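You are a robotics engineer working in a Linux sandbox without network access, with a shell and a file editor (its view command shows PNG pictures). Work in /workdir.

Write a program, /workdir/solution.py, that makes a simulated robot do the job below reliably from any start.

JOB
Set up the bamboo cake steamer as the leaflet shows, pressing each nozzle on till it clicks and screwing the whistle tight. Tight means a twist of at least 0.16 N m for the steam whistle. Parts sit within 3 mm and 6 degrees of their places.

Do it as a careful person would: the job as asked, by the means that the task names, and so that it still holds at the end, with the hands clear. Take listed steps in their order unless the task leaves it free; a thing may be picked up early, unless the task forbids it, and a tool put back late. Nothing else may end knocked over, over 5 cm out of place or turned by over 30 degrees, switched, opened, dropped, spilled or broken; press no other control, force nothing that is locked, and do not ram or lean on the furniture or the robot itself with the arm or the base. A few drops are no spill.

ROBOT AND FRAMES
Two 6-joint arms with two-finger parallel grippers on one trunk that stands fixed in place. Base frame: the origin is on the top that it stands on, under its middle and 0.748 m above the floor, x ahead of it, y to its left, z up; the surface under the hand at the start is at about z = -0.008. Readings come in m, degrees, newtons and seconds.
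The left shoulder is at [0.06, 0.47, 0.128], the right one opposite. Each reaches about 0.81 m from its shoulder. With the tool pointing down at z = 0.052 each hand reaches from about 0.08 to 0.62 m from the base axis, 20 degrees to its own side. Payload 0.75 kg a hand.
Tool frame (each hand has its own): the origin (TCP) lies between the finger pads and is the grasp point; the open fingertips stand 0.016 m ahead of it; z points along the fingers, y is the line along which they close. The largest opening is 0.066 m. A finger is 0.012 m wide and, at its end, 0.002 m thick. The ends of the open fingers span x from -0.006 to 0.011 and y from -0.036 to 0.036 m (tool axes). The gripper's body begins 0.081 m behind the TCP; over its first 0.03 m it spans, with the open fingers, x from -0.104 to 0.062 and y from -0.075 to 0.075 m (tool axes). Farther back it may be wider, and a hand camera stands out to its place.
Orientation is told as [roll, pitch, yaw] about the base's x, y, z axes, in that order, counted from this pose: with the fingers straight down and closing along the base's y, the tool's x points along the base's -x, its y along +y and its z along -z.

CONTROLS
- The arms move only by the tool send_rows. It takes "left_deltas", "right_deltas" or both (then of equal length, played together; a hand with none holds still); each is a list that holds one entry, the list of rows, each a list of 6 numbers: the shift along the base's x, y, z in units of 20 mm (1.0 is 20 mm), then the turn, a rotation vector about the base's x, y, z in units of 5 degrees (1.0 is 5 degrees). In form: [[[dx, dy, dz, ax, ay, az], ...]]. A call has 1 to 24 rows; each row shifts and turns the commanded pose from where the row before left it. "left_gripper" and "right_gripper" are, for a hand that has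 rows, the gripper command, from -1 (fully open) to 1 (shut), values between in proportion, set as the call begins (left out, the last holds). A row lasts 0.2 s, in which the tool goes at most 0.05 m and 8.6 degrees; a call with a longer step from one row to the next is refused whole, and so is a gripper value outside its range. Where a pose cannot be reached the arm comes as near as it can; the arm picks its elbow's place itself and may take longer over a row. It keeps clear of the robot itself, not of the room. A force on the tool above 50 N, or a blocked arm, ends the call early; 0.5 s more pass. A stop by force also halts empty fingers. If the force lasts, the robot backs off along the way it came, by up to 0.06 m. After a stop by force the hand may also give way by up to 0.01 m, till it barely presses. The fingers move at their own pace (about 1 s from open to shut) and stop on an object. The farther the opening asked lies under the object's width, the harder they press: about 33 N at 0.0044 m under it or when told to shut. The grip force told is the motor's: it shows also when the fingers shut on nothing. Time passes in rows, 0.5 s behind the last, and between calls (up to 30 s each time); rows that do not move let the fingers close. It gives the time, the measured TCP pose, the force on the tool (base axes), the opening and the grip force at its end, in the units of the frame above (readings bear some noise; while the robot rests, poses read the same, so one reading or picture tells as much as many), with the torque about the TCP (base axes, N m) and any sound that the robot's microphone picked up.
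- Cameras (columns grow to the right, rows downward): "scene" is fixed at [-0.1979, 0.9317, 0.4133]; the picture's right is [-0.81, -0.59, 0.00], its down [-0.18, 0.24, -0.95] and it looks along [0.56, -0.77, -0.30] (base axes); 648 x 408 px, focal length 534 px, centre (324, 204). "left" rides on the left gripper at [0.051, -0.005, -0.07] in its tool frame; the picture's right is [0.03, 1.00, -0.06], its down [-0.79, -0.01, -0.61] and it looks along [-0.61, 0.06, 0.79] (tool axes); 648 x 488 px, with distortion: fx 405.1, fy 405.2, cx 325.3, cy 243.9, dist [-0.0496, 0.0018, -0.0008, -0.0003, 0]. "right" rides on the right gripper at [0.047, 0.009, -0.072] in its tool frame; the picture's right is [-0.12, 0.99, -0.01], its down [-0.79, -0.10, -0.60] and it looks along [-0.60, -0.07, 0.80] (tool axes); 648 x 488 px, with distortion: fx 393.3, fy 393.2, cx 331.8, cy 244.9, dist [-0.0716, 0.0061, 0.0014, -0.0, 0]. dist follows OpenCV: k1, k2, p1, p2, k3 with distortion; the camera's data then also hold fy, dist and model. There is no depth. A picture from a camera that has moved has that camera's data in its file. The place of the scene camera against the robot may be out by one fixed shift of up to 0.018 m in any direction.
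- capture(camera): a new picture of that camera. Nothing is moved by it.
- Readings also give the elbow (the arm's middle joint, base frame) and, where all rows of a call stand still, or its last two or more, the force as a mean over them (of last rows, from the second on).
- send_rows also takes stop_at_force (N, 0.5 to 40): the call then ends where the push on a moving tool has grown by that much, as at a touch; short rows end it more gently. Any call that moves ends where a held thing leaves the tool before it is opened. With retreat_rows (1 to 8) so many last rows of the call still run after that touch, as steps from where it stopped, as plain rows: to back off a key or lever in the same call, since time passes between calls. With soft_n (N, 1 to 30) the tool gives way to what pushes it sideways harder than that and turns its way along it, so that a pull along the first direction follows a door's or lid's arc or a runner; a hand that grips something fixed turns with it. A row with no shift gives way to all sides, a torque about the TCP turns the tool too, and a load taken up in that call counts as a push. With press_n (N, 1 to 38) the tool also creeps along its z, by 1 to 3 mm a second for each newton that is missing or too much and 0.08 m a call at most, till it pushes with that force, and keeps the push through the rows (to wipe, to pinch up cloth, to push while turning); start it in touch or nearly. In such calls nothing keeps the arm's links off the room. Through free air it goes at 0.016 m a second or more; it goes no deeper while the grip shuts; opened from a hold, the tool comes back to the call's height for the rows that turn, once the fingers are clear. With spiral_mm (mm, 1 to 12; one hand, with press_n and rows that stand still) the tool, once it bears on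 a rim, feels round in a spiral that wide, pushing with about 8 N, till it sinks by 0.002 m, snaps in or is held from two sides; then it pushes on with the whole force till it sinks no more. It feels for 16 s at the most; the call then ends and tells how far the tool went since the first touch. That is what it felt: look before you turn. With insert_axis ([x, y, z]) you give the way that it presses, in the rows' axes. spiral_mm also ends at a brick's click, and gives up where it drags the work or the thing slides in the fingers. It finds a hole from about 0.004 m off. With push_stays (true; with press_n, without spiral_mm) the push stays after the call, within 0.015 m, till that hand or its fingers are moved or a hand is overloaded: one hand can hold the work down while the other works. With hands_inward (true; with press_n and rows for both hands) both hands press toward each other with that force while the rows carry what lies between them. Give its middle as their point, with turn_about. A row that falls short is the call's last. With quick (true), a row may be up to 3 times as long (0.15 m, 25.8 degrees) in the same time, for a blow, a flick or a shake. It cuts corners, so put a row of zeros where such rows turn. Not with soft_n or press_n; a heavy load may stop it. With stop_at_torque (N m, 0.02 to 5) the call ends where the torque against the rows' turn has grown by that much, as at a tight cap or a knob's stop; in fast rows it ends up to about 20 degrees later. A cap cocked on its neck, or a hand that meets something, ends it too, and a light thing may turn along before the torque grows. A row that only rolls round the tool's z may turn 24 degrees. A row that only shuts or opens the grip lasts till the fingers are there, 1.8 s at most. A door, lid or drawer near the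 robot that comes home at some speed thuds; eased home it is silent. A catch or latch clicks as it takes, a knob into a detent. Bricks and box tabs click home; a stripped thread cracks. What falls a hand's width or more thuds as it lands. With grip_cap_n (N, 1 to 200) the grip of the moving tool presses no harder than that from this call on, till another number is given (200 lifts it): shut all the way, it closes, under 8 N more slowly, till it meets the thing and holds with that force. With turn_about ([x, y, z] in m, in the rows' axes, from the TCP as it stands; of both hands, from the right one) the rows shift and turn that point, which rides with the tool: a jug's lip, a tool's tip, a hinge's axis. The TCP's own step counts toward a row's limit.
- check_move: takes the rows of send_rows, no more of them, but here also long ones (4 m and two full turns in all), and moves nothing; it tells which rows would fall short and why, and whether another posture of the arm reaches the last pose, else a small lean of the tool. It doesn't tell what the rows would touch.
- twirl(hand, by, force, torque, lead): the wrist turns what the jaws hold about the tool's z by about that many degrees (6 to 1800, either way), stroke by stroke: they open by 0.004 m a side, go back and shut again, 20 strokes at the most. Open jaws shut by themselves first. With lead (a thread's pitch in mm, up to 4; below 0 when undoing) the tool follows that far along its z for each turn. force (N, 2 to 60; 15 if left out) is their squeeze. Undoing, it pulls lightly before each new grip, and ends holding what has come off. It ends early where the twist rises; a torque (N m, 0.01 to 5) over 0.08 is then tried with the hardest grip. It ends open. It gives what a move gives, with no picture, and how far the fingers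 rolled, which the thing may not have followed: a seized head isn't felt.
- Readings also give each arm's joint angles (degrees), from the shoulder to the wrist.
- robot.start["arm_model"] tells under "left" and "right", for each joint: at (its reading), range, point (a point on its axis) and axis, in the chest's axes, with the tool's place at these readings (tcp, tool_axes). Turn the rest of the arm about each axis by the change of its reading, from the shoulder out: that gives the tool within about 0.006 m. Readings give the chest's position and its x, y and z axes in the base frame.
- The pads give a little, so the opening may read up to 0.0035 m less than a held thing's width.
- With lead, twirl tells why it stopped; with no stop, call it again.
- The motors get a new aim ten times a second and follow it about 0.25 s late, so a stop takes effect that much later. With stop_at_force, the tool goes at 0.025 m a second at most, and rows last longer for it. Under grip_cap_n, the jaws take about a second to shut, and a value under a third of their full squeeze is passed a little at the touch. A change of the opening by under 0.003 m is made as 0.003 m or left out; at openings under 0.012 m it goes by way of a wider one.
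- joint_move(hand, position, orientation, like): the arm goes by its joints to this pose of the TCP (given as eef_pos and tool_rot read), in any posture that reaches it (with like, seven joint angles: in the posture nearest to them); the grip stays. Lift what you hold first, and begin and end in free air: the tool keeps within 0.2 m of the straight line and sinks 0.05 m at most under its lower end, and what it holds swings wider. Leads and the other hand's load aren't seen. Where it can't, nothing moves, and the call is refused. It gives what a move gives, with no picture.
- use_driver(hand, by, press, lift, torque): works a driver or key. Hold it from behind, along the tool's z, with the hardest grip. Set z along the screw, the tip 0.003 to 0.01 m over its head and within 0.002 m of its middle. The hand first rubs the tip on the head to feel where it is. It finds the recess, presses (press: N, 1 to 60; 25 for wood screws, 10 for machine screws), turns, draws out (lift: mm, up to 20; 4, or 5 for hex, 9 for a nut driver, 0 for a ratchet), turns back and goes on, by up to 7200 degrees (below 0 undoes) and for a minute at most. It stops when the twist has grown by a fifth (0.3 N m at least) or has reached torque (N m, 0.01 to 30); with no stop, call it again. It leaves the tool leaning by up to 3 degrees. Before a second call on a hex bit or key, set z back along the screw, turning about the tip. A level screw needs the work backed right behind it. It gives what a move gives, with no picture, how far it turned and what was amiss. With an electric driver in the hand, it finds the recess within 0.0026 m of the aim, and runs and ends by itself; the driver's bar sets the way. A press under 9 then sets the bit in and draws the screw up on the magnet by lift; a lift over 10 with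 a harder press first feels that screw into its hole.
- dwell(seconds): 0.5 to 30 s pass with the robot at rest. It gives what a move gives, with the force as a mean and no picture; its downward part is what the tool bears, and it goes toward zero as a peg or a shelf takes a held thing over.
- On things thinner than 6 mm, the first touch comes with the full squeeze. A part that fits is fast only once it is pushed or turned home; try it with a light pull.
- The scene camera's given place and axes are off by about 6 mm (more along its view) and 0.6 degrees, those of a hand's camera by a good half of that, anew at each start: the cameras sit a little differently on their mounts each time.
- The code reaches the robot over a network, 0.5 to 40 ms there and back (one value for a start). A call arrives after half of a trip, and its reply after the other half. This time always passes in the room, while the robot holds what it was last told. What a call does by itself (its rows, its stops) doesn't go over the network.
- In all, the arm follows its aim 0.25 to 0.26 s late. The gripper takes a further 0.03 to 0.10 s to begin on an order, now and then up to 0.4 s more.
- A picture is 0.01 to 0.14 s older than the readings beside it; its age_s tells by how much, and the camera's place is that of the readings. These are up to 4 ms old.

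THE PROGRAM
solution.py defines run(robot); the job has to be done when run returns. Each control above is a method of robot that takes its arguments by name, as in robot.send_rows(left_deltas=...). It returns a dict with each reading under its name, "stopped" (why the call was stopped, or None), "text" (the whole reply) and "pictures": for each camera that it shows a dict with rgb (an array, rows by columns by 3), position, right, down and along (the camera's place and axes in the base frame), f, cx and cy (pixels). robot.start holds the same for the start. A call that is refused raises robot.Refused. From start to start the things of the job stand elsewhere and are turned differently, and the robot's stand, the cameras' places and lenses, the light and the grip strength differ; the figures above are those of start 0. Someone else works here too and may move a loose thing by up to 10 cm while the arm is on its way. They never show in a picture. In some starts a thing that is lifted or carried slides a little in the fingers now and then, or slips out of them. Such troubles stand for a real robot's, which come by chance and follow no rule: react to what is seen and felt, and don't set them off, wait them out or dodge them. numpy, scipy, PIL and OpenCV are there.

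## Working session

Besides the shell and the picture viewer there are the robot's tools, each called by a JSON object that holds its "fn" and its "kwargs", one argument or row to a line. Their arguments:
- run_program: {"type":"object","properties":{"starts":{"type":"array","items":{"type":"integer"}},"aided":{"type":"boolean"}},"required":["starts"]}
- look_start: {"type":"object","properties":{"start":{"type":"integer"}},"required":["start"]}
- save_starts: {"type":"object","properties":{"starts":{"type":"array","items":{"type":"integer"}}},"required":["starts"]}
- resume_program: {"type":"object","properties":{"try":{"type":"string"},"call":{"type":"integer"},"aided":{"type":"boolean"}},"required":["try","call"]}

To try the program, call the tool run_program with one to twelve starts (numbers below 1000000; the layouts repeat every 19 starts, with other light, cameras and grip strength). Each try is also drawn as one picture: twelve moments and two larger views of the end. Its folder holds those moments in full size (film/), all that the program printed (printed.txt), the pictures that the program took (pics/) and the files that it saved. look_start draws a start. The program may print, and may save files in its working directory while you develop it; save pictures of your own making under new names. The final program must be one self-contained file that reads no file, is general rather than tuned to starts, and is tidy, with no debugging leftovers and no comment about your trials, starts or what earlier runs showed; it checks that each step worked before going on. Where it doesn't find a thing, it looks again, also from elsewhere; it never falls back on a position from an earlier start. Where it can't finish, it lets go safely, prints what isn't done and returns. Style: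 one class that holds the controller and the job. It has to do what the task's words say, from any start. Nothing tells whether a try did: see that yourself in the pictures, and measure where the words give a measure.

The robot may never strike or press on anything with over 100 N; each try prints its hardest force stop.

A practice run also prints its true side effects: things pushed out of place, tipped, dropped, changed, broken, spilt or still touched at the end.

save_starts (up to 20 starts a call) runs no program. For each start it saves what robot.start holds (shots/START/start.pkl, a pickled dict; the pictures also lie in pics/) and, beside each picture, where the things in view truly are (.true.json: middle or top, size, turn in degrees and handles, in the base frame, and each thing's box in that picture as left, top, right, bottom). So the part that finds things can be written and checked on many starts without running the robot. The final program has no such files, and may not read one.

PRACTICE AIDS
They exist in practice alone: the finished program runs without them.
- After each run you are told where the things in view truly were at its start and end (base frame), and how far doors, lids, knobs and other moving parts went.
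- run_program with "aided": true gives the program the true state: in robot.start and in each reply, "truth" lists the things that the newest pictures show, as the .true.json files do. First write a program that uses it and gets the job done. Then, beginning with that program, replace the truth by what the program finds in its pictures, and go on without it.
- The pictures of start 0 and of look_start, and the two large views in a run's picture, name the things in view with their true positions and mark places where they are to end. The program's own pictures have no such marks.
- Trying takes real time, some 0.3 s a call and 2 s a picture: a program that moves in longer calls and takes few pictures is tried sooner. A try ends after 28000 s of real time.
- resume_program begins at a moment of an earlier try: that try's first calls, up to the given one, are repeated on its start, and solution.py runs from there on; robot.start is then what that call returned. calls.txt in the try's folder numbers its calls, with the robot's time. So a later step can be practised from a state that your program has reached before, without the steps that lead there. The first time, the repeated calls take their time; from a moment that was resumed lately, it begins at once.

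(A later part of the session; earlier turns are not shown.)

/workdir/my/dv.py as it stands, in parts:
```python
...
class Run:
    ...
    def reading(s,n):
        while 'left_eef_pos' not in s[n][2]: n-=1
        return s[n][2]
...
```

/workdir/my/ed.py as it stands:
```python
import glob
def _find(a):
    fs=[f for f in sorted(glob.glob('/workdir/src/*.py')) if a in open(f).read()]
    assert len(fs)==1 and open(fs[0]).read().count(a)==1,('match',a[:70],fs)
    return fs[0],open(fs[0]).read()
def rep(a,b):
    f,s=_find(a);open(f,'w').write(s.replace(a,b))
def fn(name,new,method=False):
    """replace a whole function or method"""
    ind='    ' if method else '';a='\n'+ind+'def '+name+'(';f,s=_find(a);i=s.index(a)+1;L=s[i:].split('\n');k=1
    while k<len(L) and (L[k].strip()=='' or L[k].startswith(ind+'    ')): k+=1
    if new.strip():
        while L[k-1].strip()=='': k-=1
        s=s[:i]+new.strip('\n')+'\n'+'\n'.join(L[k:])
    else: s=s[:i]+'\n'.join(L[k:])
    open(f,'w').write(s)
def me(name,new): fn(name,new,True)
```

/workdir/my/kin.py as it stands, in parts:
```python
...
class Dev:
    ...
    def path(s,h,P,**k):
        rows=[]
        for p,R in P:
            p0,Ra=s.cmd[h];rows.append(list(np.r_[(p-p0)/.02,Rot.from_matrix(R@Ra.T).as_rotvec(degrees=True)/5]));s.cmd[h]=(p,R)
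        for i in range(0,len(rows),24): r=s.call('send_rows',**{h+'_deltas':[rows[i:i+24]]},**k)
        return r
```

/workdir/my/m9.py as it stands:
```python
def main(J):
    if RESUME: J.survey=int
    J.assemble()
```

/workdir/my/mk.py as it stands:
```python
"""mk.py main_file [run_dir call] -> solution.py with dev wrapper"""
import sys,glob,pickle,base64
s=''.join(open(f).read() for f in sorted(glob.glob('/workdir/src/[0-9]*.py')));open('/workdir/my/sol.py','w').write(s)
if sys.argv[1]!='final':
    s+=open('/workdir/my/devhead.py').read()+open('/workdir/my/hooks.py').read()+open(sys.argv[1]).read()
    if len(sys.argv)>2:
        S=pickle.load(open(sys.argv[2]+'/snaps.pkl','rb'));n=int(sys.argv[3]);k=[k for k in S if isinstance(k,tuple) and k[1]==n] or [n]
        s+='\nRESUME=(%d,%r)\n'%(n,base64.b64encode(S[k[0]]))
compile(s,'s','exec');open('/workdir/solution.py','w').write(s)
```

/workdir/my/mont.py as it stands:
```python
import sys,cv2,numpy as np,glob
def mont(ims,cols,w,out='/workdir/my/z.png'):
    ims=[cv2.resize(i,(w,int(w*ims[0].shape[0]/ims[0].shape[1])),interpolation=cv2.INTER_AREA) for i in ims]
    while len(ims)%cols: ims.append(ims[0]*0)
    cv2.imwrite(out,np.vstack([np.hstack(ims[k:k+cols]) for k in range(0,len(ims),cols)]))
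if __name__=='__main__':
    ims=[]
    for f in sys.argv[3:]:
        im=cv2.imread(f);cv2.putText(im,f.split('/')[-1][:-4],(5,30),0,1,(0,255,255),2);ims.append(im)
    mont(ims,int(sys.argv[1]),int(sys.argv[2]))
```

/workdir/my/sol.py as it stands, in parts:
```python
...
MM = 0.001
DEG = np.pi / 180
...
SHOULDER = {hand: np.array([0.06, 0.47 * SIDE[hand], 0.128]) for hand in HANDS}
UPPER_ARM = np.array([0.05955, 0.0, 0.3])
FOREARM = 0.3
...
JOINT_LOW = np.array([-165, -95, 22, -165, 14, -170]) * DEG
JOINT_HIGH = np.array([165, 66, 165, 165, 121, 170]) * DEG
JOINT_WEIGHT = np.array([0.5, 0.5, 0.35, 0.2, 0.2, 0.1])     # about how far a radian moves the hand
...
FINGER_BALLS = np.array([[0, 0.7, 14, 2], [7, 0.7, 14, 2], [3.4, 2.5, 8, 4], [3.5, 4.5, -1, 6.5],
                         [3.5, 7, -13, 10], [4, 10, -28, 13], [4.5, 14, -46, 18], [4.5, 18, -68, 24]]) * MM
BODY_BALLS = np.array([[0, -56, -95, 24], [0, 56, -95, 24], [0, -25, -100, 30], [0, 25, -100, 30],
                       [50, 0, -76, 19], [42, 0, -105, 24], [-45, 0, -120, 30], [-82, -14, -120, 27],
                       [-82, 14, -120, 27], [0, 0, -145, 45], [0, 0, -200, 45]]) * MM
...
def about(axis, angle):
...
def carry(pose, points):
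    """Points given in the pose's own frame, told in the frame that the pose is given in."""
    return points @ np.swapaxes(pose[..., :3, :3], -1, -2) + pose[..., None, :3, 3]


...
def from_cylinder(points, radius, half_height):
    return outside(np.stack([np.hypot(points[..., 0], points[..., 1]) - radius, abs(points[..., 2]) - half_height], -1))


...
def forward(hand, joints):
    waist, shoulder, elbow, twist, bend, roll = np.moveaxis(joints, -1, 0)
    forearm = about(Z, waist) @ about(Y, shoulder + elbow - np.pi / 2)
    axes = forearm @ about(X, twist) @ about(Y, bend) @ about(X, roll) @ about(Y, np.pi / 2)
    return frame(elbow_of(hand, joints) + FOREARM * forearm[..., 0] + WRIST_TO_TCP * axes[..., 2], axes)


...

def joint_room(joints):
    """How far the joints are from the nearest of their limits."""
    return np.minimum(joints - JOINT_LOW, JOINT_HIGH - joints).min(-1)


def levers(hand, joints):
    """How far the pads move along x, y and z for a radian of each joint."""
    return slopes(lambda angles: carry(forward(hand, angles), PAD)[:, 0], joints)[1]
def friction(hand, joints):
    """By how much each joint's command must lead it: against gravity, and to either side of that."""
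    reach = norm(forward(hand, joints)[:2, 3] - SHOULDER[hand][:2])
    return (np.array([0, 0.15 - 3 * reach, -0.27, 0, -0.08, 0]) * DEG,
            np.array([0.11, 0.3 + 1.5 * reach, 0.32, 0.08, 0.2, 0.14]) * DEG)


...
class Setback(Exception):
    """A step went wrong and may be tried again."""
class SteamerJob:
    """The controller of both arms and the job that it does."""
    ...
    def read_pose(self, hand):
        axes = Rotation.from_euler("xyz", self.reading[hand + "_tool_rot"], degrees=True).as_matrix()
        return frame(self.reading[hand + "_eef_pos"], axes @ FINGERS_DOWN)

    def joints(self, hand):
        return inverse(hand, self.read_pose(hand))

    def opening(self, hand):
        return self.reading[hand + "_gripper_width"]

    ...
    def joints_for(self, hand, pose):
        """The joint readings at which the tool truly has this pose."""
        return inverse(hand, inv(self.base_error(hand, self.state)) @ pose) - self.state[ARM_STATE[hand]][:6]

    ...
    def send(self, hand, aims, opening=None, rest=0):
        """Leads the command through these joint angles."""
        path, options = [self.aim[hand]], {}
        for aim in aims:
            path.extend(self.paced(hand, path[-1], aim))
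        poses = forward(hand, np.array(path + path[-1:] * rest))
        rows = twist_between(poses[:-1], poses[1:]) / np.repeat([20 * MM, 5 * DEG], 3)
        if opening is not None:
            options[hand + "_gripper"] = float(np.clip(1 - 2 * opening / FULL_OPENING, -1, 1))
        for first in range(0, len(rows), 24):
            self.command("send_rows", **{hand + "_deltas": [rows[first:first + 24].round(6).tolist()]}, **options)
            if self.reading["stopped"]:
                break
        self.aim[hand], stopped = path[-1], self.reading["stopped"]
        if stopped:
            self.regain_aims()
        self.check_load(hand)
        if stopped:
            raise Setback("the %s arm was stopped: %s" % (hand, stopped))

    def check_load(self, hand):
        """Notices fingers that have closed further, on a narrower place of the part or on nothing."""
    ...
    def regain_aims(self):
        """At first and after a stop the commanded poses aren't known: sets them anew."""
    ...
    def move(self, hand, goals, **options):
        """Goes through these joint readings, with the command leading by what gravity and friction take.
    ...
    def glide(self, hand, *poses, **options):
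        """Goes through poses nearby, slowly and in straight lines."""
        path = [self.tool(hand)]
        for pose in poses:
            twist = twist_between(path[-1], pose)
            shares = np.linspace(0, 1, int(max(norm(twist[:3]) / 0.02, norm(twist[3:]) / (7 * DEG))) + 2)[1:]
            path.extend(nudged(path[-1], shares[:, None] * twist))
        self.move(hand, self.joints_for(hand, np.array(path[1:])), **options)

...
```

```bash
cd /workdir; cat > my/t8.py <<'E'
from dv import *
A=Run('026_start108')
for n in range(562,569):
    r=A.reading(n);aim=A[n+1][3]['aim']['right'];print('A',n,A[n][0],A[n][3]['stack'][-4:],r['right_eef_pos'],r['right_tool_rot'],r['time_s'],forward('right',aim)[:3,3]*1000,aim/DEG,r['right_joint angles'])
    if A[n][0]=='send_rows': print('   ',len(A[n][1]['right_deltas'][0]),[l for l in r['text'].split('\n') if not l.startswith(('left_','right_','chest','time_s','truth'))])
print()
import collections
for d in sorted(glob.glob('/workdir/runs/02[2-6]*')):
    R=Run(d.split('/')[-1]);bad=[];C=collections.Counter()
    for n in range(R.n0+3,R.n0+len(R.log)-1):
        if R[n][0]!='send_rows': continue
        h='left' if 'left_deltas' in R[n][1] else 'right';e=norm(forward(h,R[n+1][3]['aim'][h])[:3,3]-R[n][2][h+'_eef_pos'])
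        if e>.035 and 'press' not in R[n][3]['stack']: bad.append((n,round(e*1000)))
        for l in R[n][2]['text'].split('\n'):
            if not l.startswith(('left','right','chest','time_s','truth','heard','stops so')): C[(n,l[:90])]+=1
    print(d.split('/')[-1],bad[:8],list(C)[:4])
E
python my/t8.py
```

```text
A 562 send_rows ['supply', 'pick2', 'set_grip', 'send'] [0.4348, -0.2722, 0.0768] [-4.1, 44.1, 24.6] 874.1 [ 437.8 -270.3   82. ] [ 28.5  50.2  48.9  -1.6 124.4   2. ] [28.5, 50.1, 0.0, 50.5, -1.7, 123.7, 1.8]
    1 ["right joints allow a turn about the tool's z of: [170.0, -170.0]"]
A 563 dwell ['pick2', 'set_grip', 'send', 'check_load'] [0.4348, -0.2722, 0.0768] [-4.1, 44.1, 24.6] 875.7 [ 437.8 -270.3   82. ] [ 28.5  50.2  48.9  -1.6 124.4   2. ] [28.5, 50.1, 0.0, 50.5, -1.7, 123.7, 1.8]
A 564 send_rows ['recover', 'withdraw', 'set_grip', 'send'] [0.4351, -0.2722, 0.0774] [-4.1, 44.1, 24.6] 876.6 [ 437.8 -270.3   82. ] [ 28.5  50.2  48.9  -1.6 124.4   2. ] [28.5, 50.1, 0.0, 50.3, -1.7, 123.8, 1.8]
    1 ["right joints allow a turn about the tool's z of: [170.0, -170.0]"]
A 565 send_rows ['withdraw', 'glide', 'move', 'send'] [0.4386, -0.2703, 0.0814] [-4.1, 44.1, 24.6] 877.4 [ 454.4 -259.7  155.3] [ 28.5  62.   10.9  -2.  148.7   1.4] [28.5, 51.1, 0.0, 47.6, -1.7, 125.5, 1.8]
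    9 ['right hand out of reach, approached as far as the arm can: row 1 (row 1: joint 5 at its end (1 is at the shoulder); short by 0.006 m and 0.0 degrees)', "right joints allow a turn about the tool's z of: [170.0, -170.0]"]
A 566 send_rows ['look_at', 'travel', 'move', 'send'] [0.4006, -0.2785, 0.1685] [-1.4, 15.4, -32.2] 880.7 [ 414.3 -269.5  251.3] [ 24.2  13.9  68.1  11.3 104.1  58.9] [23.3, 13.1, 0.0, 85.6, 11.9, 91.3, 54.5]
    13 ["right joints allow a turn about the tool's z of: [120.0, -230.0]"]
A 567 capture ['search', 'look_at', 'look', 'take_picture'] [0.4006, -0.2785, 0.1685] [-1.4, 15.4, -32.2] 880.7 [ 414.3 -269.5  251.3] [ 24.2  13.9  68.1  11.3 104.1  58.9] [23.3, 13.1, 0.0, 85.6, 11.9, 91.3, 54.5]
A 568 send_rows ['look_at', 'travel', 'move', 'send'] [0.3359, -0.3652, 0.0584] [-1.8, 30.1, -32.1] 883.1 [ 351.  -356.3  129.7] [ 10.2   7.5 104.2  17.6  90.   38.6] [8.9, 13.0, 0.0, 113.0, 18.1, 79.4, 33.1]
    8 ["right joints allow a turn about the tool's z of: [140.0, -200.0]"]

022_start1 [(66, 235), (67, 496), (86, 253), (180, 402), (188, 322), (216, 288), (241, 286), (243, 36)] []
022_start2 [(66, 297), (77, 508), (86, 184), (183, 367), (210, 338), (245, 35), (334, 245), (367, 373)] []
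022_start4 [(66, 249), (203, 279), (230, 335), (232, 39), (234, 38), (235, 36), (250, 611), (257, 40)] []
022_start5 [(102, 254), (188, 412), (240, 37), (241, 383), (682, 161)] [(294, 'stopped in row 3 (left hand): the force on the tool passed its limit at 50 N (the readings'), (296, 'stopped in row 17 (left hand): the force on the tool passed its limit at 57 N (the reading'), (298, 'stopped in row 12 (left hand): the held thing left the tool; the commanded pose is now the'), (311, 'stopped in row 6 (left hand): the held thing left the tool; the commanded pose is now the ')]
022_start6 [(69, 197), (88, 220), (214, 252), (237, 567), (426, 37), (488, 330), (510, 348), (546, 562)] []
022_start7 [(76, 77), (101, 257), (195, 380), (203, 370), (229, 380), (237, 357), (245, 35), (281, 315)] [(262, 'stopped in row 3 (right hand): the force on the tool passed its limit at 50 N (the reading')]
023_start10 [(66, 383), (95, 395), (97, 638), (104, 37), (193, 379), (195, 36), (206, 37), (208, 37)] []
023_start11 [(59, 454), (77, 49), (85, 100), (219, 302), (318, 40), (413, 645), (502, 280), (530, 37)] []
023_start12 [(76, 87), (184, 287), (431, 240), (464, 370), (472, 317), (491, 314), (506, 291), (514, 304)] []
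023_start13 [(100, 259), (196, 209), (227, 272), (275, 252), (288, 599), (295, 35), (326, 38), (353, 461)] []
023_start14 [(66, 281), (98, 127), (201, 494), (209, 220), (210, 256), (233, 556), (345, 540), (406, 345)] [(85, 'stopped in row 6 (left hand): the held thing left the tool; the commanded pose is now the '), (295, 'stopped in row 7 (left hand): the held thing left the tool; the commanded pose is now the '), (307, 'stopped in row 7 (left hand): the held thing left the tool; the commanded pose is now the ')]
023_start9 [(66, 244), (67, 500), (208, 363), (234, 315), (376, 327), (461, 164), (482, 304), (530, 258)] []
024_start15 [(66, 40), (67, 391), (79, 626), (86, 50), (87, 367), (213, 493), (222, 282), (261, 303)] [(248, 'stopped in row 7 (right hand): the held thing left the tool; the commanded pose is now the')]
024_start16 [(66, 264), (79, 559), (198, 244), (225, 140), (423, 646), (431, 38), (451, 338), (477, 383)] []
024_start17 [(66, 183), (96, 75), (114, 256), (203, 233), (425, 256), (466, 257), (479, 604), (560, 345)] [(66, 'stopped in row 10 (right hand): the held thing left the tool; the commanded pose is now th')]
024_start18 [(66, 254), (187, 313), (268, 588), (275, 36), (388, 407), (496, 273), (561, 498)] []
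024_start5 [(101, 255), (211, 430), (270, 36), (271, 381), (428, 35), (509, 299), (527, 305), (585, 52)] []
024_start7 [(77, 70), (102, 260), (196, 266), (237, 371), (247, 345), (276, 270), (320, 36), (349, 458)] []
025_start101 [(223, 181), (231, 246), (253, 565), (369, 353), (408, 36), (456, 492), (468, 280), (471, 180)] []
025_start102 [(59, 314), (68, 185), (87, 215), (175, 382), (198, 325), (223, 317), (254, 653), (261, 42)] []
025_start103 [(80, 259), (186, 200), (234, 36), (235, 378), (263, 41), (264, 439), (350, 376), (395, 288)] [(67, 'stopped in row 3 (right hand): the held thing left the tool; the commanded pose is now the')]
025_start104 [(66, 235), (67, 480), (102, 254), (221, 354), (251, 309), (383, 258), (401, 343), (494, 213)] [(267, 'stopped in row 4 (right hand): the force on the tool passed its limit at 52 N (the reading')]
026_start105 [(66, 382), (96, 394), (98, 638), (105, 37), (208, 378), (212, 36), (234, 36), (235, 222)] []
026_start106 [(59, 455), (77, 48), (85, 93), (417, 552), (425, 43), (426, 265), (501, 648), (533, 189)] []
026_start107 [(76, 89), (210, 325), (331, 333), (349, 75), (352, 353), (539, 37), (540, 236), (574, 356)] []
026_start108 [(213, 214), (233, 135), (241, 190), (261, 149), (268, 35), (269, 243), (319, 97), (371, 361)] []
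```

```bash
cd /workdir; cat > my/t8.py <<'E'
from dv import *
out=[];lo=[]
for d in sorted(glob.glob('/workdir/runs/02[2-6]*')):
    R=Run(d.split('/')[-1])
    if '108' in d: print([j['range'] for j in R[0][2]['arm_model']['left']['joints']]);continue
    for n in range(R.n0+3,R.n0+len(R.log)-1):
        if R[n][0]!='send_rows' or R[n][2]['stopped']: continue
        h='left' if 'left_deltas' in R[n][1] else 'right'
        if len(R[n][1][h+'_deltas'][0])==24: continue
        if 'reach' in R[n][2]['text']: print(d,n)
        e=norm(forward(h,R[n+1][3]['aim'][h])[:3,3]-R[n][2][h+'_eef_pos']);out.append((e*1000,norm(R[n][2][h+'_contact_force'])));lo.append(R[n+1][3]['aim'][h]/DEG)
out=np.array(out)
for a,b in [(0,3),(3,6),(6,10),(10,15),(15,25),(25,35),(35,60)]:
    s=out[(out[:,1]>=a)&(out[:,1]<b),0];print(a,b,len(s),np.percentile(s,[50,99,100]))
print(np.min(lo,0),np.max(lo,0))
E
python my/t8.py; python my/dv.py t 025_start104 255 275 | cut -c1-150;  sed -n '/\[24[0-9]\]/,/\[28[0-9]\]/p' runs/025_start104/dev.txt | cut -c1-130
```

```text
/workdir/runs/026_start107 183
255 fit/insert r [318.4  39.8  96.5] y58 F [1 2 2] T 0.02 w29.0 31  
256 insert/settle r [319.5  41.9  96.5] y58 F [2 2 1] T 0.02 w29.0 31  
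257 insert/settle r [319.6  42.1  96.3] y58 F [1 3 1] T -0.01 w29.0 32  
258 insert/settle r [319.4  41.7  94.6] y58 F [2 3 2] T 0.01 w29.0 31  
259 insert/settle r [319.3  41.3  94.2] y59 F [ 0 -1 -1] T -0.02 w29.0 32  
260 insert/lower r [318.6  41.3  89. ] y59 F [ 3  4 13] T -0.04 w29.0 32  
261 lower/bear r [318.6  41.2  89. ] y59 F [0 2 7] T 0.03 w29.0 31  
262 press/bear r [318.5  41.1  88.9] y59 F [0 0 9] T 0.0 w29.0 32  
263 press/bear r [318.1  40.4  87.8] y59 F [-1  0 11] T -0.02 w29.0 32  
264 press/bear r [317.5  39.9  86.6] y59 F [ 3  7 25] T -0.05 w28.9 31  
265 press/bear r [317.1  39.8  84.8] y59 F [-3 -2 24] T -0.09 w28.9 32  
266 press/bear r [316.9  40.   84.4] y59 F [-2  2 32] T 0.02 w28.9 32  
267 press/bear r [317.4  39.9  84.5] y59 F [1 4 6] T 0.0 w28.9 32  {'stopped': 'stopped in row 4 (right hand): the force on the tool passed its limit 
268 bear/regain_aims l [310.5 510.6 245.2] y8 F [ 1 -1  1] T -0.01 w66.0 0  
269 bear/regain_aims r [317.4  39.8  84.5] y59 F [-2 -1  0] T 0.06 w28.9 32  
270 persist/recover r [317.2  39.3  95.4] y59 F [ 1  1 -2] T 0.01 w28.9 31  
271 persist/recover r [316.9  38.3 108.4] y59 F [-1  0 -3] T -0.01 w28.9 32  
272 persist/recover r [315.5  36.1 117.9] y59 F [-1 -3 -4] T -0.03 w28.9 32  
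273 bring/travel r [207.9  34.3  48.4] y45 F [ 0 -1  0] T 0.01 w28.9 32  
274 put_down/bring r [209.3  35.6  29.5] y45 F [0 1 2] T -0.01 w28.9 32  
275 capture
[240]   look r [ 0.1 -0.2 -0. ]  [0, 0, 0, 0, 0]
[240]  check nozzle ok m0.75 q0.74 [-0.2 -0.4  1.3  0.1 -0.1  0. ]
[240] PLAN nozzle [ 177 -244    0] 0 st 2 r tilt 10
[242]   look r - noz [0, 0, 0, 0, 0]
[254]  load m0.79 0.79 [ 0.1 -0.3 -0.1  0.  -0.1 -0. ] w 29.0/30.0 tilt 9
[254]   look r [0.  0.1 0.1]  [0, -1, 0, 0, 0]
[261]  lower -0.5 F [0.4, 1.6, 6.8]
[267]  EVENT stopped in row 4 (right hand): the force on the tool passed its limit at 52 N (the readings are from after the stop);
[269] SETBACK the right arm was stopped: stopped in row 4 (right hand): the force on the tool passed its limit at 52 N (the readin
[275]  load m0.82 0.82 [-1.9 -0.  -2.8 -0.  -9.2  0. ] w 28.9/30.0 tilt 10
[275]   look r -  [0, -1, 0, 0, 0]
[279]  lower -0.0 F [-0.7, 1.5, 6.8]
[282]   look r - noz noz str [0, 0, 0, 0, 0]Traceback (most recent call last):
  File "/workdir/my/t8.py", line 5, in <module>
    if '108' in d: print([j['range'] for j in R[0][2]['arm_model']['left']['joints']]);continue
                                              ~~~~~~~~~~~~~~~~~~~~~~~~~~~~^^^^^^^^^^
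KeyError: 'joints'
```

```bash
cd /workdir; sed -i "s/print(\[j\['range'\] for j in R\[0\]\[2\]\['arm_model'\]\['left'\]\['joints'\]\])/print(R[0][2]['arm_model']['left']['range'])/; s/print(d,n)/print(d,n,R[n][3]['stack'],[l for l in R[n][2]['text'].split(chr(10)) if 'reach' in l],R[n+1][3]['aim'][h]\/DEG)/" my/t8.py; python my/t8.py; python my/dv.py t 026_start107 180 188 l | cut -c1-170
```

```text
/workdir/runs/026_start107 183 ['assemble', '<genexpr>', 'persist', 'advance', 'tighten', 'turn_whistle', 'set_grip', 'send'] ["right hand out of reach, approached as far as the arm can: row 1 (row 1: the arm can't take that pose from this posture; short by 0.0 m and 3.0 degrees)"] [ 49.7  11.9  98.7   1.3  68.5 -76.4]
[[-175.0, 175.0], [-104.0, 70.0], [0.0, 0.0], [2.0, 178.0], [-175.0, 175.0], [-105.0, 126.0], [-175.0, 175.0]]
0 3 4405 [ 3.5 32.1 49.7]
3 6 4235 [ 8.9 31.2 41.8]
6 10 2757 [12.8 31.5 38.5]
10 15 676 [ 6.4 34.6 37.7]
15 25 297 [12.6 42.1 44.9]
25 35 184 [30.5 68.7 71.2]
35 60 50 [48.9 81.7 81.9]
[-160.2  -74.4   10.5 -101.3   18.8 -167.8] [154.2  62.3 155.3 104.6 130.7 168.1]
180 tighten/turn_whistle r [ 313.4 -163.5   88.9] y-224 F [-3 -6  1] T 0.16 w27.7 33 lead [-0.   0.  -0.8  0.   0.2  0.9] 
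181 tighten/turn_whistle r [ 313.4 -163.6   88.8] y-229 F [-2 -6  3] T 0.33 w27.7 32 lead [-0.1  0.1 -0.9  0.4 -0.3  0.8] 
182 tighten/turn_whistle r [ 313.1 -163.4   88.9] y-232 F [-4 -7  4] T 0.67 w27.7 32 lead [-0.3  0.2 -0.9  0.7 -0.4  2.8] 
183 turn_whistle/set_grip r [ 312.6 -163.1   88.9] y-232 F [-1 -1  1] T -0.01 w37.8 0 lead [-0.3  0.2 -1.   0.6 -0.4  2.8] 
184 withdraw/set_grip r [ 313.  -163.3   88.9] y-232 F [-1 -1  0] T 0.0 w44.9 0 lead [-0.3  0.2 -0.9  0.7 -0.4  2.9] 
185 tighten/withdraw r [ 320.7 -174.2  157.8] y-228 F [ 0  0 -3] T -0.03 w44.9 0 lead [-0.8 -2.  -0.7  0.7  0.2  2.3] 
186 capture
187 pick/travel r [ 263.3 -365.4   82.6] y29 F [3 2 1] T 0.0 w49.7 0 lead [-1.  -1.8  0.2  0.2 -0.5  2.8] 
188 capture
```

```bash
cd /workdir; cat > my/t8.py <<'E'
from dv import *
out=[]
for d in sorted(glob.glob('/workdir/runs/02[2-6]*')):
    R=Run(d.split('/')[-1]);o=[]
    if '108' in d: continue
    for n in range(R.n0+3,R.n0+len(R.log)-1):
        if R[n][0]!='send_rows' or R[n][2]['stopped']: continue
        h='left' if 'left_deltas' in R[n][1] else 'right'
        if len(R[n][1][h+'_deltas'][0])==24 or 'travel' not in R[n][3]['stack']: continue
        J=SteamerJob(Record(start=R[n][2]));q=J.joints(h);sag,band=friction(h,q);lead=R[n+1][3]['aim'][h]-q-sag;ex=np.maximum(abs(lead)-band,0)
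        o.append((round((ex*JOINT_WEIGHT).max()*1000,1),n,h[0],(lead/DEG).round(1).tolist(),(q/DEG).round().tolist()))
    print(d.split('/')[-1],np.median([x[0] for x in o]),*max(o))
E
python my/t8.py
```

```text
022_start1 2.7 13.8 242 r [0.1, 1.9, -2.6, -0.2, 1.7, 0.0] [54.0, 45.0, 35.0, 5.0, 84.0, -3.0]
022_start2 2.2 17.8 239 r [0.3, 2.5, -3.2, -0.2, 1.6, 0.3] [61.0, 48.0, 32.0, -3.0, 83.0, -2.0]
022_start4 2.0 8.9 223 l [-0.1, 1.6, -1.8, -0.2, 0.9, -0.1] [-19.0, 37.0, 62.0, -9.0, 99.0, -4.0]
022_start5 1.9 10.5 618 l [1.3, -0.1, 0.2, -0.5, -0.2, 1.5] [-53.0, -27.0, 141.0, -5.0, 66.0, 62.0]
022_start6 2.3 10.7 397 l [1.3, -1.0, -0.1, 0.1, 0.8, 1.1] [7.0, -14.0, 100.0, 5.0, 104.0, 2.0]
022_start7 4.4 19.3 466 l [0.1, -2.9, 0.7, -0.2, 0.3, -0.5] [-19.0, -11.0, 128.0, -1.0, 64.0, 0.0]
023_start10 2.4 27.6 579 r [0.0, -1.4, 4.8, 0.3, -2.8, -0.5] [57.0, 43.0, 25.0, 3.0, 88.0, 6.0]
023_start11 2.7 15.8 399 r [-0.4, 2.1, -2.9, 0.1, 1.8, -0.3] [65.0, 35.0, 39.0, -2.0, 97.0, 1.0]
023_start12 1.7 8.3 388 l [0.1, 1.8, -1.7, -0.0, 1.0, -0.0] [-51.0, 19.0, 60.0, -1.0, 93.0, 1.0]
023_start13 3.7 16.0 450 r [-0.1, -0.4, 2.9, 0.1, -1.5, -0.0] [50.0, 34.0, 35.0, -2.0, 105.0, 1.0]
023_start14 1.35 8.8 485 l [0.1, 1.8, -1.8, -0.1, 0.8, 0.1] [-71.0, 38.0, 58.0, -1.0, 77.0, 2.0]
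023_start9 2.3 8.3 483 r [0.1, 0.2, 1.7, 0.2, -0.7, -0.1] [57.0, 36.0, 37.0, 4.0, 101.0, -2.0]
024_start15 2.1 9.5 223 r [-0.0, 1.8, -1.9, -0.0, 0.9, -0.1] [65.0, 41.0, 44.0, -0.0, 84.0, 16.0]
024_start16 2.4 19.1 408 l [-0.2, 2.5, -3.5, -0.5, 1.6, 0.1] [-55.0, 35.0, 39.0, -1.0, 84.0, 4.0]
024_start17 2.7 11.7 561 r [-0.2, 0.2, 2.2, -0.0, -1.3, -0.1] [12.0, 50.0, 35.0, 3.0, 94.0, 137.0]
024_start18 2.7 12.4 411 r [-0.4, -0.3, 2.3, 0.2, -1.4, -0.1] [55.0, 34.0, 37.0, -1.0, 96.0, 0.0]
024_start5 1.9 12.2 422 r [0.4, 2.0, -2.3, 0.2, 0.6, 0.7] [38.0, 50.0, 39.0, 30.0, 93.0, -94.0]
024_start7 2.5 13.4 376 r [0.2, -2.4, 2.5, 0.2, -1.7, 0.1] [65.0, 39.0, 41.0, -1.0, 81.0, 1.0]
025_start101 3.6 29.9 713 r [0.5, 3.9, -5.2, -0.5, 1.9, -0.8] [70.0, 29.0, 35.0, -20.0, 89.0, -145.0]
025_start102 2.25 10.1 224 r [0.2, 1.7, -2.0, -0.1, 1.1, 0.6] [65.0, 41.0, 45.0, -1.0, 79.0, 0.0]
025_start103 2.9 13.4 428 r [-1.7, -0.3, 0.0, 0.6, -0.0, -1.6] [30.0, -33.0, 145.0, 7.0, 66.0, -67.0]
025_start104 3.6500000000000004 179.2 1086 r [20.6, -0.5, -0.2, -8.3, 7.0, 18.9] [-86.0, -74.0, 149.0, -13.0, 80.0, -149.0]
026_start105 2.4 19.8 209 r [0.1, 2.6, -3.6, -0.1, 1.5, 0.3] [56.0, 49.0, 27.0, 6.0, 91.0, -5.0]
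026_start106 2.8 10.6 500 r [-1.3, -1.4, 0.7, 0.0, 0.6, -1.4] [-8.0, -14.0, 100.0, -2.0, 100.0, 1.0]
026_start107 5.2 18.1 337 r [0.4, 2.8, -3.3, -0.4, 1.3, 3.8] [53.0, 26.0, 53.0, 19.0, 77.0, 139.0]
```

```bash
cd /workdir/my; cat > e6.py <<'E'
from ed import *
fn('joint_room','''
def joint_room(joints):
    """How far the joints are from the nearest of their limits, or the wrist from passing over the shoulder."""
    shoulder, elbow = joints[..., 1], joints[..., 2]
    wrist_out = (about(Y, shoulder) @ UPPER_ARM)[..., 0] + FOREARM * np.sin(shoulder + elbow)
    return np.minimum(np.minimum(joints - JOINT_LOW, JOINT_HIGH - joints).min(-1), 8 * (wrist_out - 0.035))
''')
rep('''            if self.reading["stopped"]:
                break
        self.aim[hand], stopped = path[-1], self.reading["stopped"]
        if stopped:
            self.regain_aims()
        self.check_load(hand)
        if stopped:
            raise Setback("the %s arm was stopped: %s" % (hand, stopped))
''','''            stopped, fell_short = self.reading["stopped"], "out of reach" in self.reading["text"]
            if stopped or fell_short:
                break
        self.aim[hand] = path[-1]
        trail = norm(poses[-1, :3, 3] - self.read_pose(hand)[:3, 3])
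        if stopped or fell_short or trail > 0.06 + 1.5 * MM * norm(self.reading[hand + "_contact_force"]):
            self.regain_aims()
            stopped = stopped or len(aims) and "it didn't get there"
        self.check_load(hand)
        if stopped:
            raise Setback("the %s arm was stopped: %s" % (hand, stopped))
''')
rep('''        """Goes through poses nearby, slowly and in straight lines."""''','''        """Goes through poses nearby, slowly and in straight lines, as far as the joints allow."""''')
rep('''        self.move(hand, self.joints_for(hand, np.array(path[1:])), **options)''',
'''        goals = self.joints_for(hand, np.array(path[1:]))
        self.move(hand, np.clip(goals, JOINT_LOW - 8 * DEG, JOINT_HIGH + 3 * DEG), **options)''')
E
python e6.py; cd ..; python my/mk.py my/m9.py runs/026_start107 606
```

```text
(no output)
```

{"fn": "resume_program", "kwargs": {
  "try": "026_start107",
  "call": 606,
  "aided": true
}}

```text
start 107: the program ran to its end; ended at 1679 s after 233 calls; force stops 0; side effects: none; picture: runs/028_start107/film.png
truly, at the start (base frame, m): cake boiler middle [0.342, -0.024, 0.043], turned -100.0 degrees; bamboo tube middle [0.365, -0.329, 0.031], turned 153.0 degrees; tube strainer middle [0.186, -0.359, 0.018], turned 160.0 degrees; tube lid middle [0.549, -0.34, 0.01], turned -57.0 degrees; bamboo tube middle [0.194, 0.012, 0.031], turned 105.0 degrees; tube strainer middle [0.19, 0.286, 0.018], turned -122.0 degrees; tube lid middle [0.038, -0.312, 0.01], turned -10.0 degrees; bamboo tube middle [0.287, -0.25, 0.031], turned -103.0 degrees; tube strainer middle [0.461, 0.064, 0.018], turned -44.0 degrees; tube lid middle [0.419, 0.507, 0.01], turned -101.0 degrees; bamboo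 tube middle [0.471, 0.22, 0.031], turned 2.0 degrees; tube strainer middle [0.145, 0.083, 0.018], turned -93.0 degrees; tube lid middle [0.409, -0.229, 0.01], turned 86.0 degrees; steam nozzle middle [0.352, 0.367, 0.007], turned 98.0 degrees; steam nozzle middle [0.134, -0.104, 0.007], turned -114.0 degrees; steam nozzle middle [0.578, 0.311, 0.007], turned 91.0 degrees
truly, at the end (base frame, m): cake boiler middle [0.342, -0.024, 0.043], turned -100.0 degrees; bamboo tube middle [0.328, -0.102, 0.123], turned -56.0 degrees; tube lid middle [0.328, -0.102, 0.166], turned 67.0 degrees; bamboo tube middle [0.353, 0.036, 0.123], turned 122.0 degrees; tube lid middle [0.032, -0.35, 0.009], turned 14.0 degrees; bamboo tube middle [0.34, -0.032, 0.123], turned -90.0 degrees; tube lid middle [0.365, 0.104, 0.166], turned -160.0 degrees; bamboo tube middle [0.365, 0.105, 0.123], turned -18.0 degrees; tube strainer middle [0.354, 0.036, 0.122], turned -71.0 degrees; tube lid middle [0.341, -0.032, 0.166], turned 42.0 degrees; steam nozzle middle [0.365, 0.105, 0.086], turned 62.0 degrees; steam nozzle middle [0.34, -0.033, 0.086], turned -134.0 degrees; steam nozzle middle [0.352, 0.036, 0.086], turned 50.0 degrees; steam nozzle middle [0.328, -0.102, 0.086], turned -134.0 degrees; steam whistle middle [0.317, -0.166, 0.112], turned 176.0 degrees
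trying again: the right arm was stopped: it didn't get there
trying again: the right arm was stopped: it didn't get there
trying again: the lid isn't where it was
trying again: the lid isn't where it was
trying again: the right arm was stopped: it didn't get there
trying again: the right arm was stopped: it didn't get there
trying again: the lid isn't where it was
trying again: the right arm was stopped: it didn't get there
trying again: the lid isn't where it was
trying again: the lid isn't where it was
trying again: the lid isn't where it was
trying again: the right arm was stopped: it didn't get there
trying again: the lid isn't where it was
trying again: the lid isn't where it was
trying again: the right arm was stopped: it didn't get there
trying again: the right arm was stopped: it didn't get there
trying again: the lid isn't where it was
trying again: the right arm was stopped: it didn't get there
giving up, as the lid isn't where it was. Not done: fitting 1 x lid
calls 839 cpu 344
```

```bash
cd /workdir; python my/mk.py my/m9.py runs/026_start106 639
```

```text
(no output)
```

{"fn": "resume_program", "kwargs": {
  "try": "026_start106",
  "call": 639,
  "aided": true
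}}

```text
start 106: the program ran to its end; ended at 1685 s after 238 calls; force stops 0; side effects: none; picture: runs/029_start106/film.png
truly, at the start (base frame, m): cake boiler middle [0.331, 0.066, 0.035], turned -112.0 degrees; bamboo tube middle [0.111, 0.157, 0.025], turned -3.0 degrees; tube strainer middle [0.19, -0.148, 0.013], turned -155.0 degrees; tube lid middle [0.26, 0.173, 0.006], turned 137.0 degrees; bamboo tube middle [0.427, -0.004, 0.025], turned 2.0 degrees; tube strainer middle [0.437, -0.277, 0.013], turned 145.0 degrees; tube lid middle [0.329, 0.521, 0.006], turned 104.0 degrees; bamboo tube middle [0.574, 0.328, 0.025], turned 64.0 degrees; tube strainer middle [0.26, -0.144, 0.013], turned -104.0 degrees; bamboo tube middle [0.485, 0.43, 0.025], turned -154.0 degrees; tube strainer middle [0.365, 0.319, 0.013], turned 62.0 degrees; tube lid middle [0.358, -0.124, 0.006], turned -97.0 degrees; steam nozzle middle [0.167, 0.054, 0.003], turned -168.0 degrees; steam nozzle middle [0.469, 0.328, 0.003], turned 132.0 degrees; steam nozzle middle [0.204, -0.264, 0.003], turned -147.0 degrees; steam nozzle middle [0.277, 0.362, 0.003], turned 2.0 degrees
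truly, at the end (base frame, m): cake boiler middle [0.331, 0.066, 0.035], turned -112.0 degrees; bamboo tube middle [0.327, 0.059, 0.106], turned 24.0 degrees; tube lid middle [0.351, 0.117, 0.145], turned -78.0 degrees; bamboo tube middle [0.304, 0.001, 0.106], turned -129.0 degrees; tube lid middle [0.374, 0.174, 0.145], turned 41.0 degrees; bamboo tube middle [0.351, 0.117, 0.106], turned 25.0 degrees; bamboo tube middle [0.374, 0.174, 0.106], turned 139.0 degrees; tube lid middle [0.304, 0.002, 0.145], turned 106.0 degrees; steam nozzle middle [0.328, 0.059, 0.074], turned -155.0 degrees; steam nozzle middle [0.351, 0.117, 0.074], turned 105.0 degrees; steam nozzle middle [0.304, 0.001, 0.074], turned 178.0 degrees; steam nozzle middle [0.374, 0.175, 0.074], turned -16.0 degrees; steam whistle middle [0.283, -0.053, 0.097], turned -26.0 degrees
trying again: the right arm was stopped: it didn't get there
trying again: the right arm was stopped: it didn't get there
trying again: the lid isn't where it was
trying again: the right arm was stopped: it didn't get there
trying again: the lid isn't where it was
trying again: the lid isn't where it was
trying again: the right arm was stopped: it didn't get there
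trying again: the right arm was stopped: it didn't get there
trying again: the right arm was stopped: it didn't get there
trying again: the lid isn't where it was
trying again: no lid is to be seen
trying again: the right arm was stopped: it didn't get there
trying again: the right arm was stopped: it didn't get there
trying again: the right arm was stopped: it didn't get there
giving up, as the right arm was stopped: it didn't get there. Not done: fitting 1 x lid
calls 877 cpu 278
```

```bash
cd /workdir; python my/mk.py final; cat > my/t8.py <<'E'
from dv import *
for name in sys.argv[1:]:
    R=Run(name);k=0
    for n in range(R.n0+1,R.n0+len(R.log)-1):
        if R[n][0]=='send_rows' and R[n+1][0]=='joint_move' and k<5:
            k+=1;h='left' if 'left_deltas' in R[n][1] else 'right'
            print(n,R[n][3]['stack'][-4:-2],R[n][2][h+'_eef_pos'],R[n][2][h+'_joint angles'],[l[50:250] for l in R[n][2]['text'].split('\n') if 'reach' in l])
E
python my/t8.py 028_start107 029_start106; grep -B3 "isn't where" runs/028_start107/dev.txt | cut -c1-110 | head -20;  grep -B3 "isn't where" runs/029_start106/dev.txt | cut -c1-110 | head -14
```

```text
613 ['pick', 'glide'] [0.0295, -0.3215, 0.0614] [89.0, -10.1, 0.0, 140.7, 9.9, 75.4, 93.8] ["arm can: row 5 (row 5: the arm would meet the robot's body; short by 0.007 m and 0.0 degrees)"]
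618 ['pick', 'glide'] [0.0346, -0.321, 0.0645] [84.2, -10.6, 0.0, 140.9, 12.0, 76.3, 89.9] ["arm can: row 5 (row 5: the arm would meet the robot's body; short by 0.004 m and 0.0 degrees)"]
629 ['pick', 'glide'] [0.0299, -0.3215, 0.0625] [89.6, -10.4, 0.0, 140.6, 9.3, 75.6, 95.2] ["arm can: row 5 (row 5: the arm would meet the robot's body; short by 0.007 m and 0.0 degrees)"]
634 ['pick', 'glide'] [0.0303, -0.3224, 0.0621] [89.2, -10.3, 0.0, 140.7, 9.4, 75.7, 95.0] ["arm can: row 5 (row 5: the arm would meet the robot's body; short by 0.007 m and 0.0 degrees)"]
726 ['pick', 'glide'] [0.0322, -0.3215, 0.0643] [88.3, -10.7, 0.0, 140.5, 9.5, 76.1, 95.9] ["arm can: row 5 (row 5: the arm would meet the robot's body; short by 0.009 m and 0.0 degrees)"]
654 ['pick', 'glide'] [0.2024, -0.4763, 0.0314] [-1.4, -2.8, 0.0, 141.7, -0.8, 71.0, -84.6] ["arm can: row 1 (row 1: the arm would meet the robot's body; short by 0.006 m and 0.0 degrees)"]
660 ['pick', 'glide'] [0.2025, -0.4789, 0.0308] [-2.3, -2.7, 0.0, 141.7, -1.0, 70.9, -85.2] ["arm can: row 2 (row 2: the arm would meet the robot's body; short by 0.005 m and 0.0 degrees)"]
746 ['pick', 'glide'] [0.2031, -0.4799, 0.0311] [-2.4, -2.6, 0.0, 141.5, -1.1, 71.0, -85.3] ["arm can: row 1 (row 1: the arm would meet the robot's body; short by 0.007 m and 0.0 degrees)"]
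756 ['pick', 'glide'] [0.2023, -0.4781, 0.0314] [-2.0, -3.0, 0.0, 141.8, -1.0, 70.9, -85.6] ["arm can: row 1 (row 1: the arm would meet the robot's body; short by 0.006 m and 0.0 degrees)"]
762 ['pick', 'glide'] [0.2035, -0.4845, 0.0335] [-7.3, -3.1, 0.0, 141.3, 1.2, 71.5, -90.3] ["arm can: row 2 (row 2: the arm would meet the robot's body; short by 0.007 m and 0.0 degrees)"]
[620] SETBACK the right arm was stopped: it didn't get there
[620] PLAN lid [  31 -349  -33] 128 st 2 r tilt 27 via [ 150 -249] 128
[622]   look r - lid [0, 0, 0, 0, 0]
[622] SETBACK the lid isn't where it was
[622] PLAN lid [  26 -349 -113] 128 st 2 r tilt 22 via [  60 -204] 128
[624]   look r - lid [0, 0, 0, 0, -1]
[624] SETBACK the lid isn't where it was
--
[636] SETBACK the right arm was stopped: it didn't get there
[636] PLAN lid [  30 -349  -33] 128 st 2 r tilt 27 via [165  20] 128
[638]   look r - lid [0, 0, 0, 0, -1]
[638] SETBACK the lid isn't where it was
--
[728] SETBACK the right arm was stopped: it didn't get there
[728] PLAN lid [  30 -350  -34] 128 st 1 r tilt 27 via [  60 -204] 128
[730]   look r - lid [0, 0, 0, 0, -1]
[730] SETBACK the lid isn't where it was
--
[734]   look r - lid [0, 0, 0, 0, 0]
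[734] PLAN lid [  29 -350  -37] 128 st 1 r tilt 27 via [ 150 -249] 128
[662] SETBACK the right arm was stopped: it didn't get there
[662] PLAN lid [ 171 -472 -248] 128 st 2 r tilt 34 via [ 270 -309] 128
[664]   look r -  [0, 0, 0, 0, 0]
[664] SETBACK the lid isn't where it was
--
[748] SETBACK the right arm was stopped: it didn't get there
[748] PLAN lid [ 171 -473 -247] 128 st 2 r tilt 34 via [ 120 -114] 128
[750]   look r - lid [0, 0, 0, 0, 0]
[750] SETBACK the lid isn't where it was
[750] PLAN lid [ 170 -475 -192] 128 st 2 r tilt 29 via [ 120 -234] 128
[752]   look r - lid [0, 0, 0, 0, 0]
[752] SETBACK the lid isn't where it was
--
[770] SETBACK the right arm was stopped: it didn't get there
```

```bash
cd /workdir; cat > my/t8.py <<'E'
from dv import *
ok=[];bad=[]
for d in sorted(glob.glob('/workdir/runs/02[1-9]*')):
    R=Run(d.split('/')[-1])
    for n in range(R.n0+3,R.n0+len(R.log)-1):
        if R[n][0]!='send_rows': continue
        h='left' if 'left_deltas' in R[n][1] else 'right'
        J=SteamerJob.__new__(SteamerJob);J.reading=R[n][2];T=J.read_pose(h)
        if norm((T[:3,3]-SHOULDER[h])[:2])>.25: continue
        f=FINGER_BALLS+[0,J.opening(h)/2,0,0];f=np.vstack([f,f*[1,-1,1,1]]);g=lambda B:round((from_cylinder(carry(T,B[:,:3])-SHOULDER[h]*[1,1,0],.085,.17)-B[:,3]).min()*1000)
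        (bad if "robot's body" in R[n][2]['text'] else ok).append((g(f),g(BODY_BALLS),d.split('/')[-1],n,((T[:3,3]-SHOULDER[h]*[1,1,0])*1000).round().tolist(),(J.joints(h)/DEG).round().tolist(),round(J.opening(h)*1000)))
for x in sorted(ok)[:40]:
    if x[2][:3]<'028': print(x)
print()
for x in sorted(ok,key=lambda x:x[1])[:8]: print(x)
print()
for x in sorted(bad)[::4]: print(x)
E
python my/t8.py; python my/dv.py p 028_start107 2 500 622 624
```

```text
(15, 59, '025_start104', 748, [64.0, -126.0, 153.0], [-39.0, -25.0, 134.0, -17.0, 96.0, -39.0], 66)
(16, 60, '025_start104', 747, [65.0, -127.0, 154.0], [-39.0, -24.0, 134.0, -17.0, 96.0, -39.0], 66)
(18, 65, '025_start104', 823, [92.0, -117.0, 168.0], [-24.0, -31.0, 134.0, -21.0, 94.0, -54.0], 66)
(18, 79, '025_start101', 790, [-3.0, -106.0, 200.0], [-45.0, -64.0, 141.0, -23.0, 95.0, -104.0], 66)
(19, 41, '025_start104', 1086, [-38.0, -106.0, 172.0], [-86.0, -74.0, 149.0, -13.0, 80.0, -149.0], 66)
(19, 61, '025_start104', 905, [-32.0, 133.0, 155.0], [91.0, -32.0, 135.0, 8.0, 92.0, 28.0], 66)
(19, 61, '025_start104', 906, [-32.0, 133.0, 155.0], [91.0, -32.0, 135.0, 8.0, 92.0, 28.0], 66)
(21, 92, '025_start101', 622, [72.0, -104.0, 205.0], [-18.0, -39.0, 133.0, -23.0, 103.0, -51.0], 66)
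(23, 20, '023_start12', 359, [109.0, 109.0, 116.0], [44.0, -37.0, 144.0, 1.0, 73.0, 34.0], 50)
(23, 81, '025_start104', 632, [16.0, 119.0, 206.0], [33.0, -45.0, 136.0, 28.0, 104.0, 64.0], 66)
(24, 20, '025_start102', 191, [-8.0, 154.0, 93.0], [90.0, -31.0, 145.0, 2.0, 70.0, 35.0], 50)
(24, 25, '025_start103', 428, [140.0, 107.0, 105.0], [30.0, -33.0, 145.0, 7.0, 66.0, -67.0], 50)
(24, 26, '021_start8', 379, [140.0, 104.0, 107.0], [29.0, -35.0, 145.0, 7.0, 66.0, -62.0], 50)
(24, 27, '021_start3', 566, [59.0, -150.0, 114.0], [-72.0, -36.0, 144.0, 3.0, 71.0, 38.0], 50)
(25, 19, '026_start107', 456, [106.0, 110.0, 117.0], [45.0, -37.0, 144.0, 1.0, 74.0, 30.0], 50)
(25, 69, '026_start106', 599, [127.0, 24.0, 75.0], [5.0, 13.0, 130.0, 4.0, 99.0, 4.0], 26)
(26, 69, '026_start106', 598, [128.0, 24.0, 74.0], [5.0, 13.0, 130.0, 3.0, 99.0, 4.0], 13)
(26, 69, '026_start106', 601, [126.0, 24.0, 76.0], [5.0, 13.0, 130.0, 4.0, 99.0, 4.0], 0)
(27, 13, '023_start14', 265, [94.0, -116.0, 92.0], [-53.0, -30.0, 145.0, 1.0, 72.0, 28.0], 50)
(27, 16, '023_start9', 544, [149.0, -26.0, 94.0], [-15.0, -31.0, 145.0, 4.0, 71.0, 27.0], 50)
(28, 22, '022_start4', 360, [122.0, -113.0, 60.0], [-61.0, -18.0, 146.0, 16.0, 66.0, -128.0], 54)
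(28, 22, '022_start4', 361, [124.0, -112.0, 54.0], [-60.0, -17.0, 146.0, 17.0, 65.0, -128.0], 54)
(29, 12, '026_start107', 464, [122.0, 111.0, 135.0], [59.0, -47.0, 147.0, -14.0, 68.0, 48.0], 23)
(29, 22, '025_start104', 394, [84.0, 170.0, 55.0], [19.0, -2.0, 148.0, 45.0, 73.0, -141.0], 57)
(29, 83, '025_start104', 980, [28.0, -91.0, 210.0], [-5.0, -69.0, 140.0, -27.0, 104.0, -105.0], 66)

(31, 8, '023_start11', 501, [129.0, 22.0, 47.0], [7.0, -15.0, 147.0, 2.0, 69.0, 5.0], 13)
(35, 11, '023_start11', 499, [133.0, 22.0, 13.0], [8.0, -8.0, 149.0, 1.0, 60.0, 5.0], 31)
(35, 11, '023_start11', 500, [133.0, 22.0, 14.0], [7.0, -8.0, 149.0, 2.0, 60.0, 4.0], 13)
(34, 11, '026_start106', 597, [132.0, 22.0, 52.0], [8.0, -15.0, 146.0, 1.0, 71.0, 6.0], 13)
(58, 12, '024_start17', 301, [80.0, 142.0, 62.0], [61.0, -27.0, 149.0, -0.0, 60.0, 1.0], 54)
(56, 12, '024_start17', 302, [80.0, 142.0, 62.0], [61.0, -27.0, 149.0, -0.0, 60.0, 1.0], 37)
(55, 12, '024_start17', 303, [80.0, 141.0, 101.0], [60.0, -32.0, 144.0, 0.0, 70.0, -0.0], 37)
(45, 12, '024_start5', 447, [128.0, -94.0, 56.0], [-36.0, -25.0, 150.0, -0.0, 60.0, -14.0], 26)

(24, 31, '028_start107', 823, [-5.0, 148.0, 75.0], [79.0, -12.0, 140.0, 10.0, 79.0, -93.0], 61)
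(27, 33, '029_start106', 654, [142.0, -6.0, 31.0], [-1.0, -3.0, 142.0, -1.0, 71.0, -85.0], 47)
(28, 30, '028_start107', 618, [-25.0, 149.0, 64.0], [84.0, -11.0, 141.0, 12.0, 76.0, 90.0], 61)
(29, 32, '028_start107', 634, [-30.0, 148.0, 62.0], [89.0, -10.0, 141.0, 9.0, 76.0, 95.0], 61)
(30, 32, '028_start107', 629, [-30.0, 148.0, 62.0], [90.0, -10.0, 141.0, 9.0, 76.0, 95.0], 61)
```

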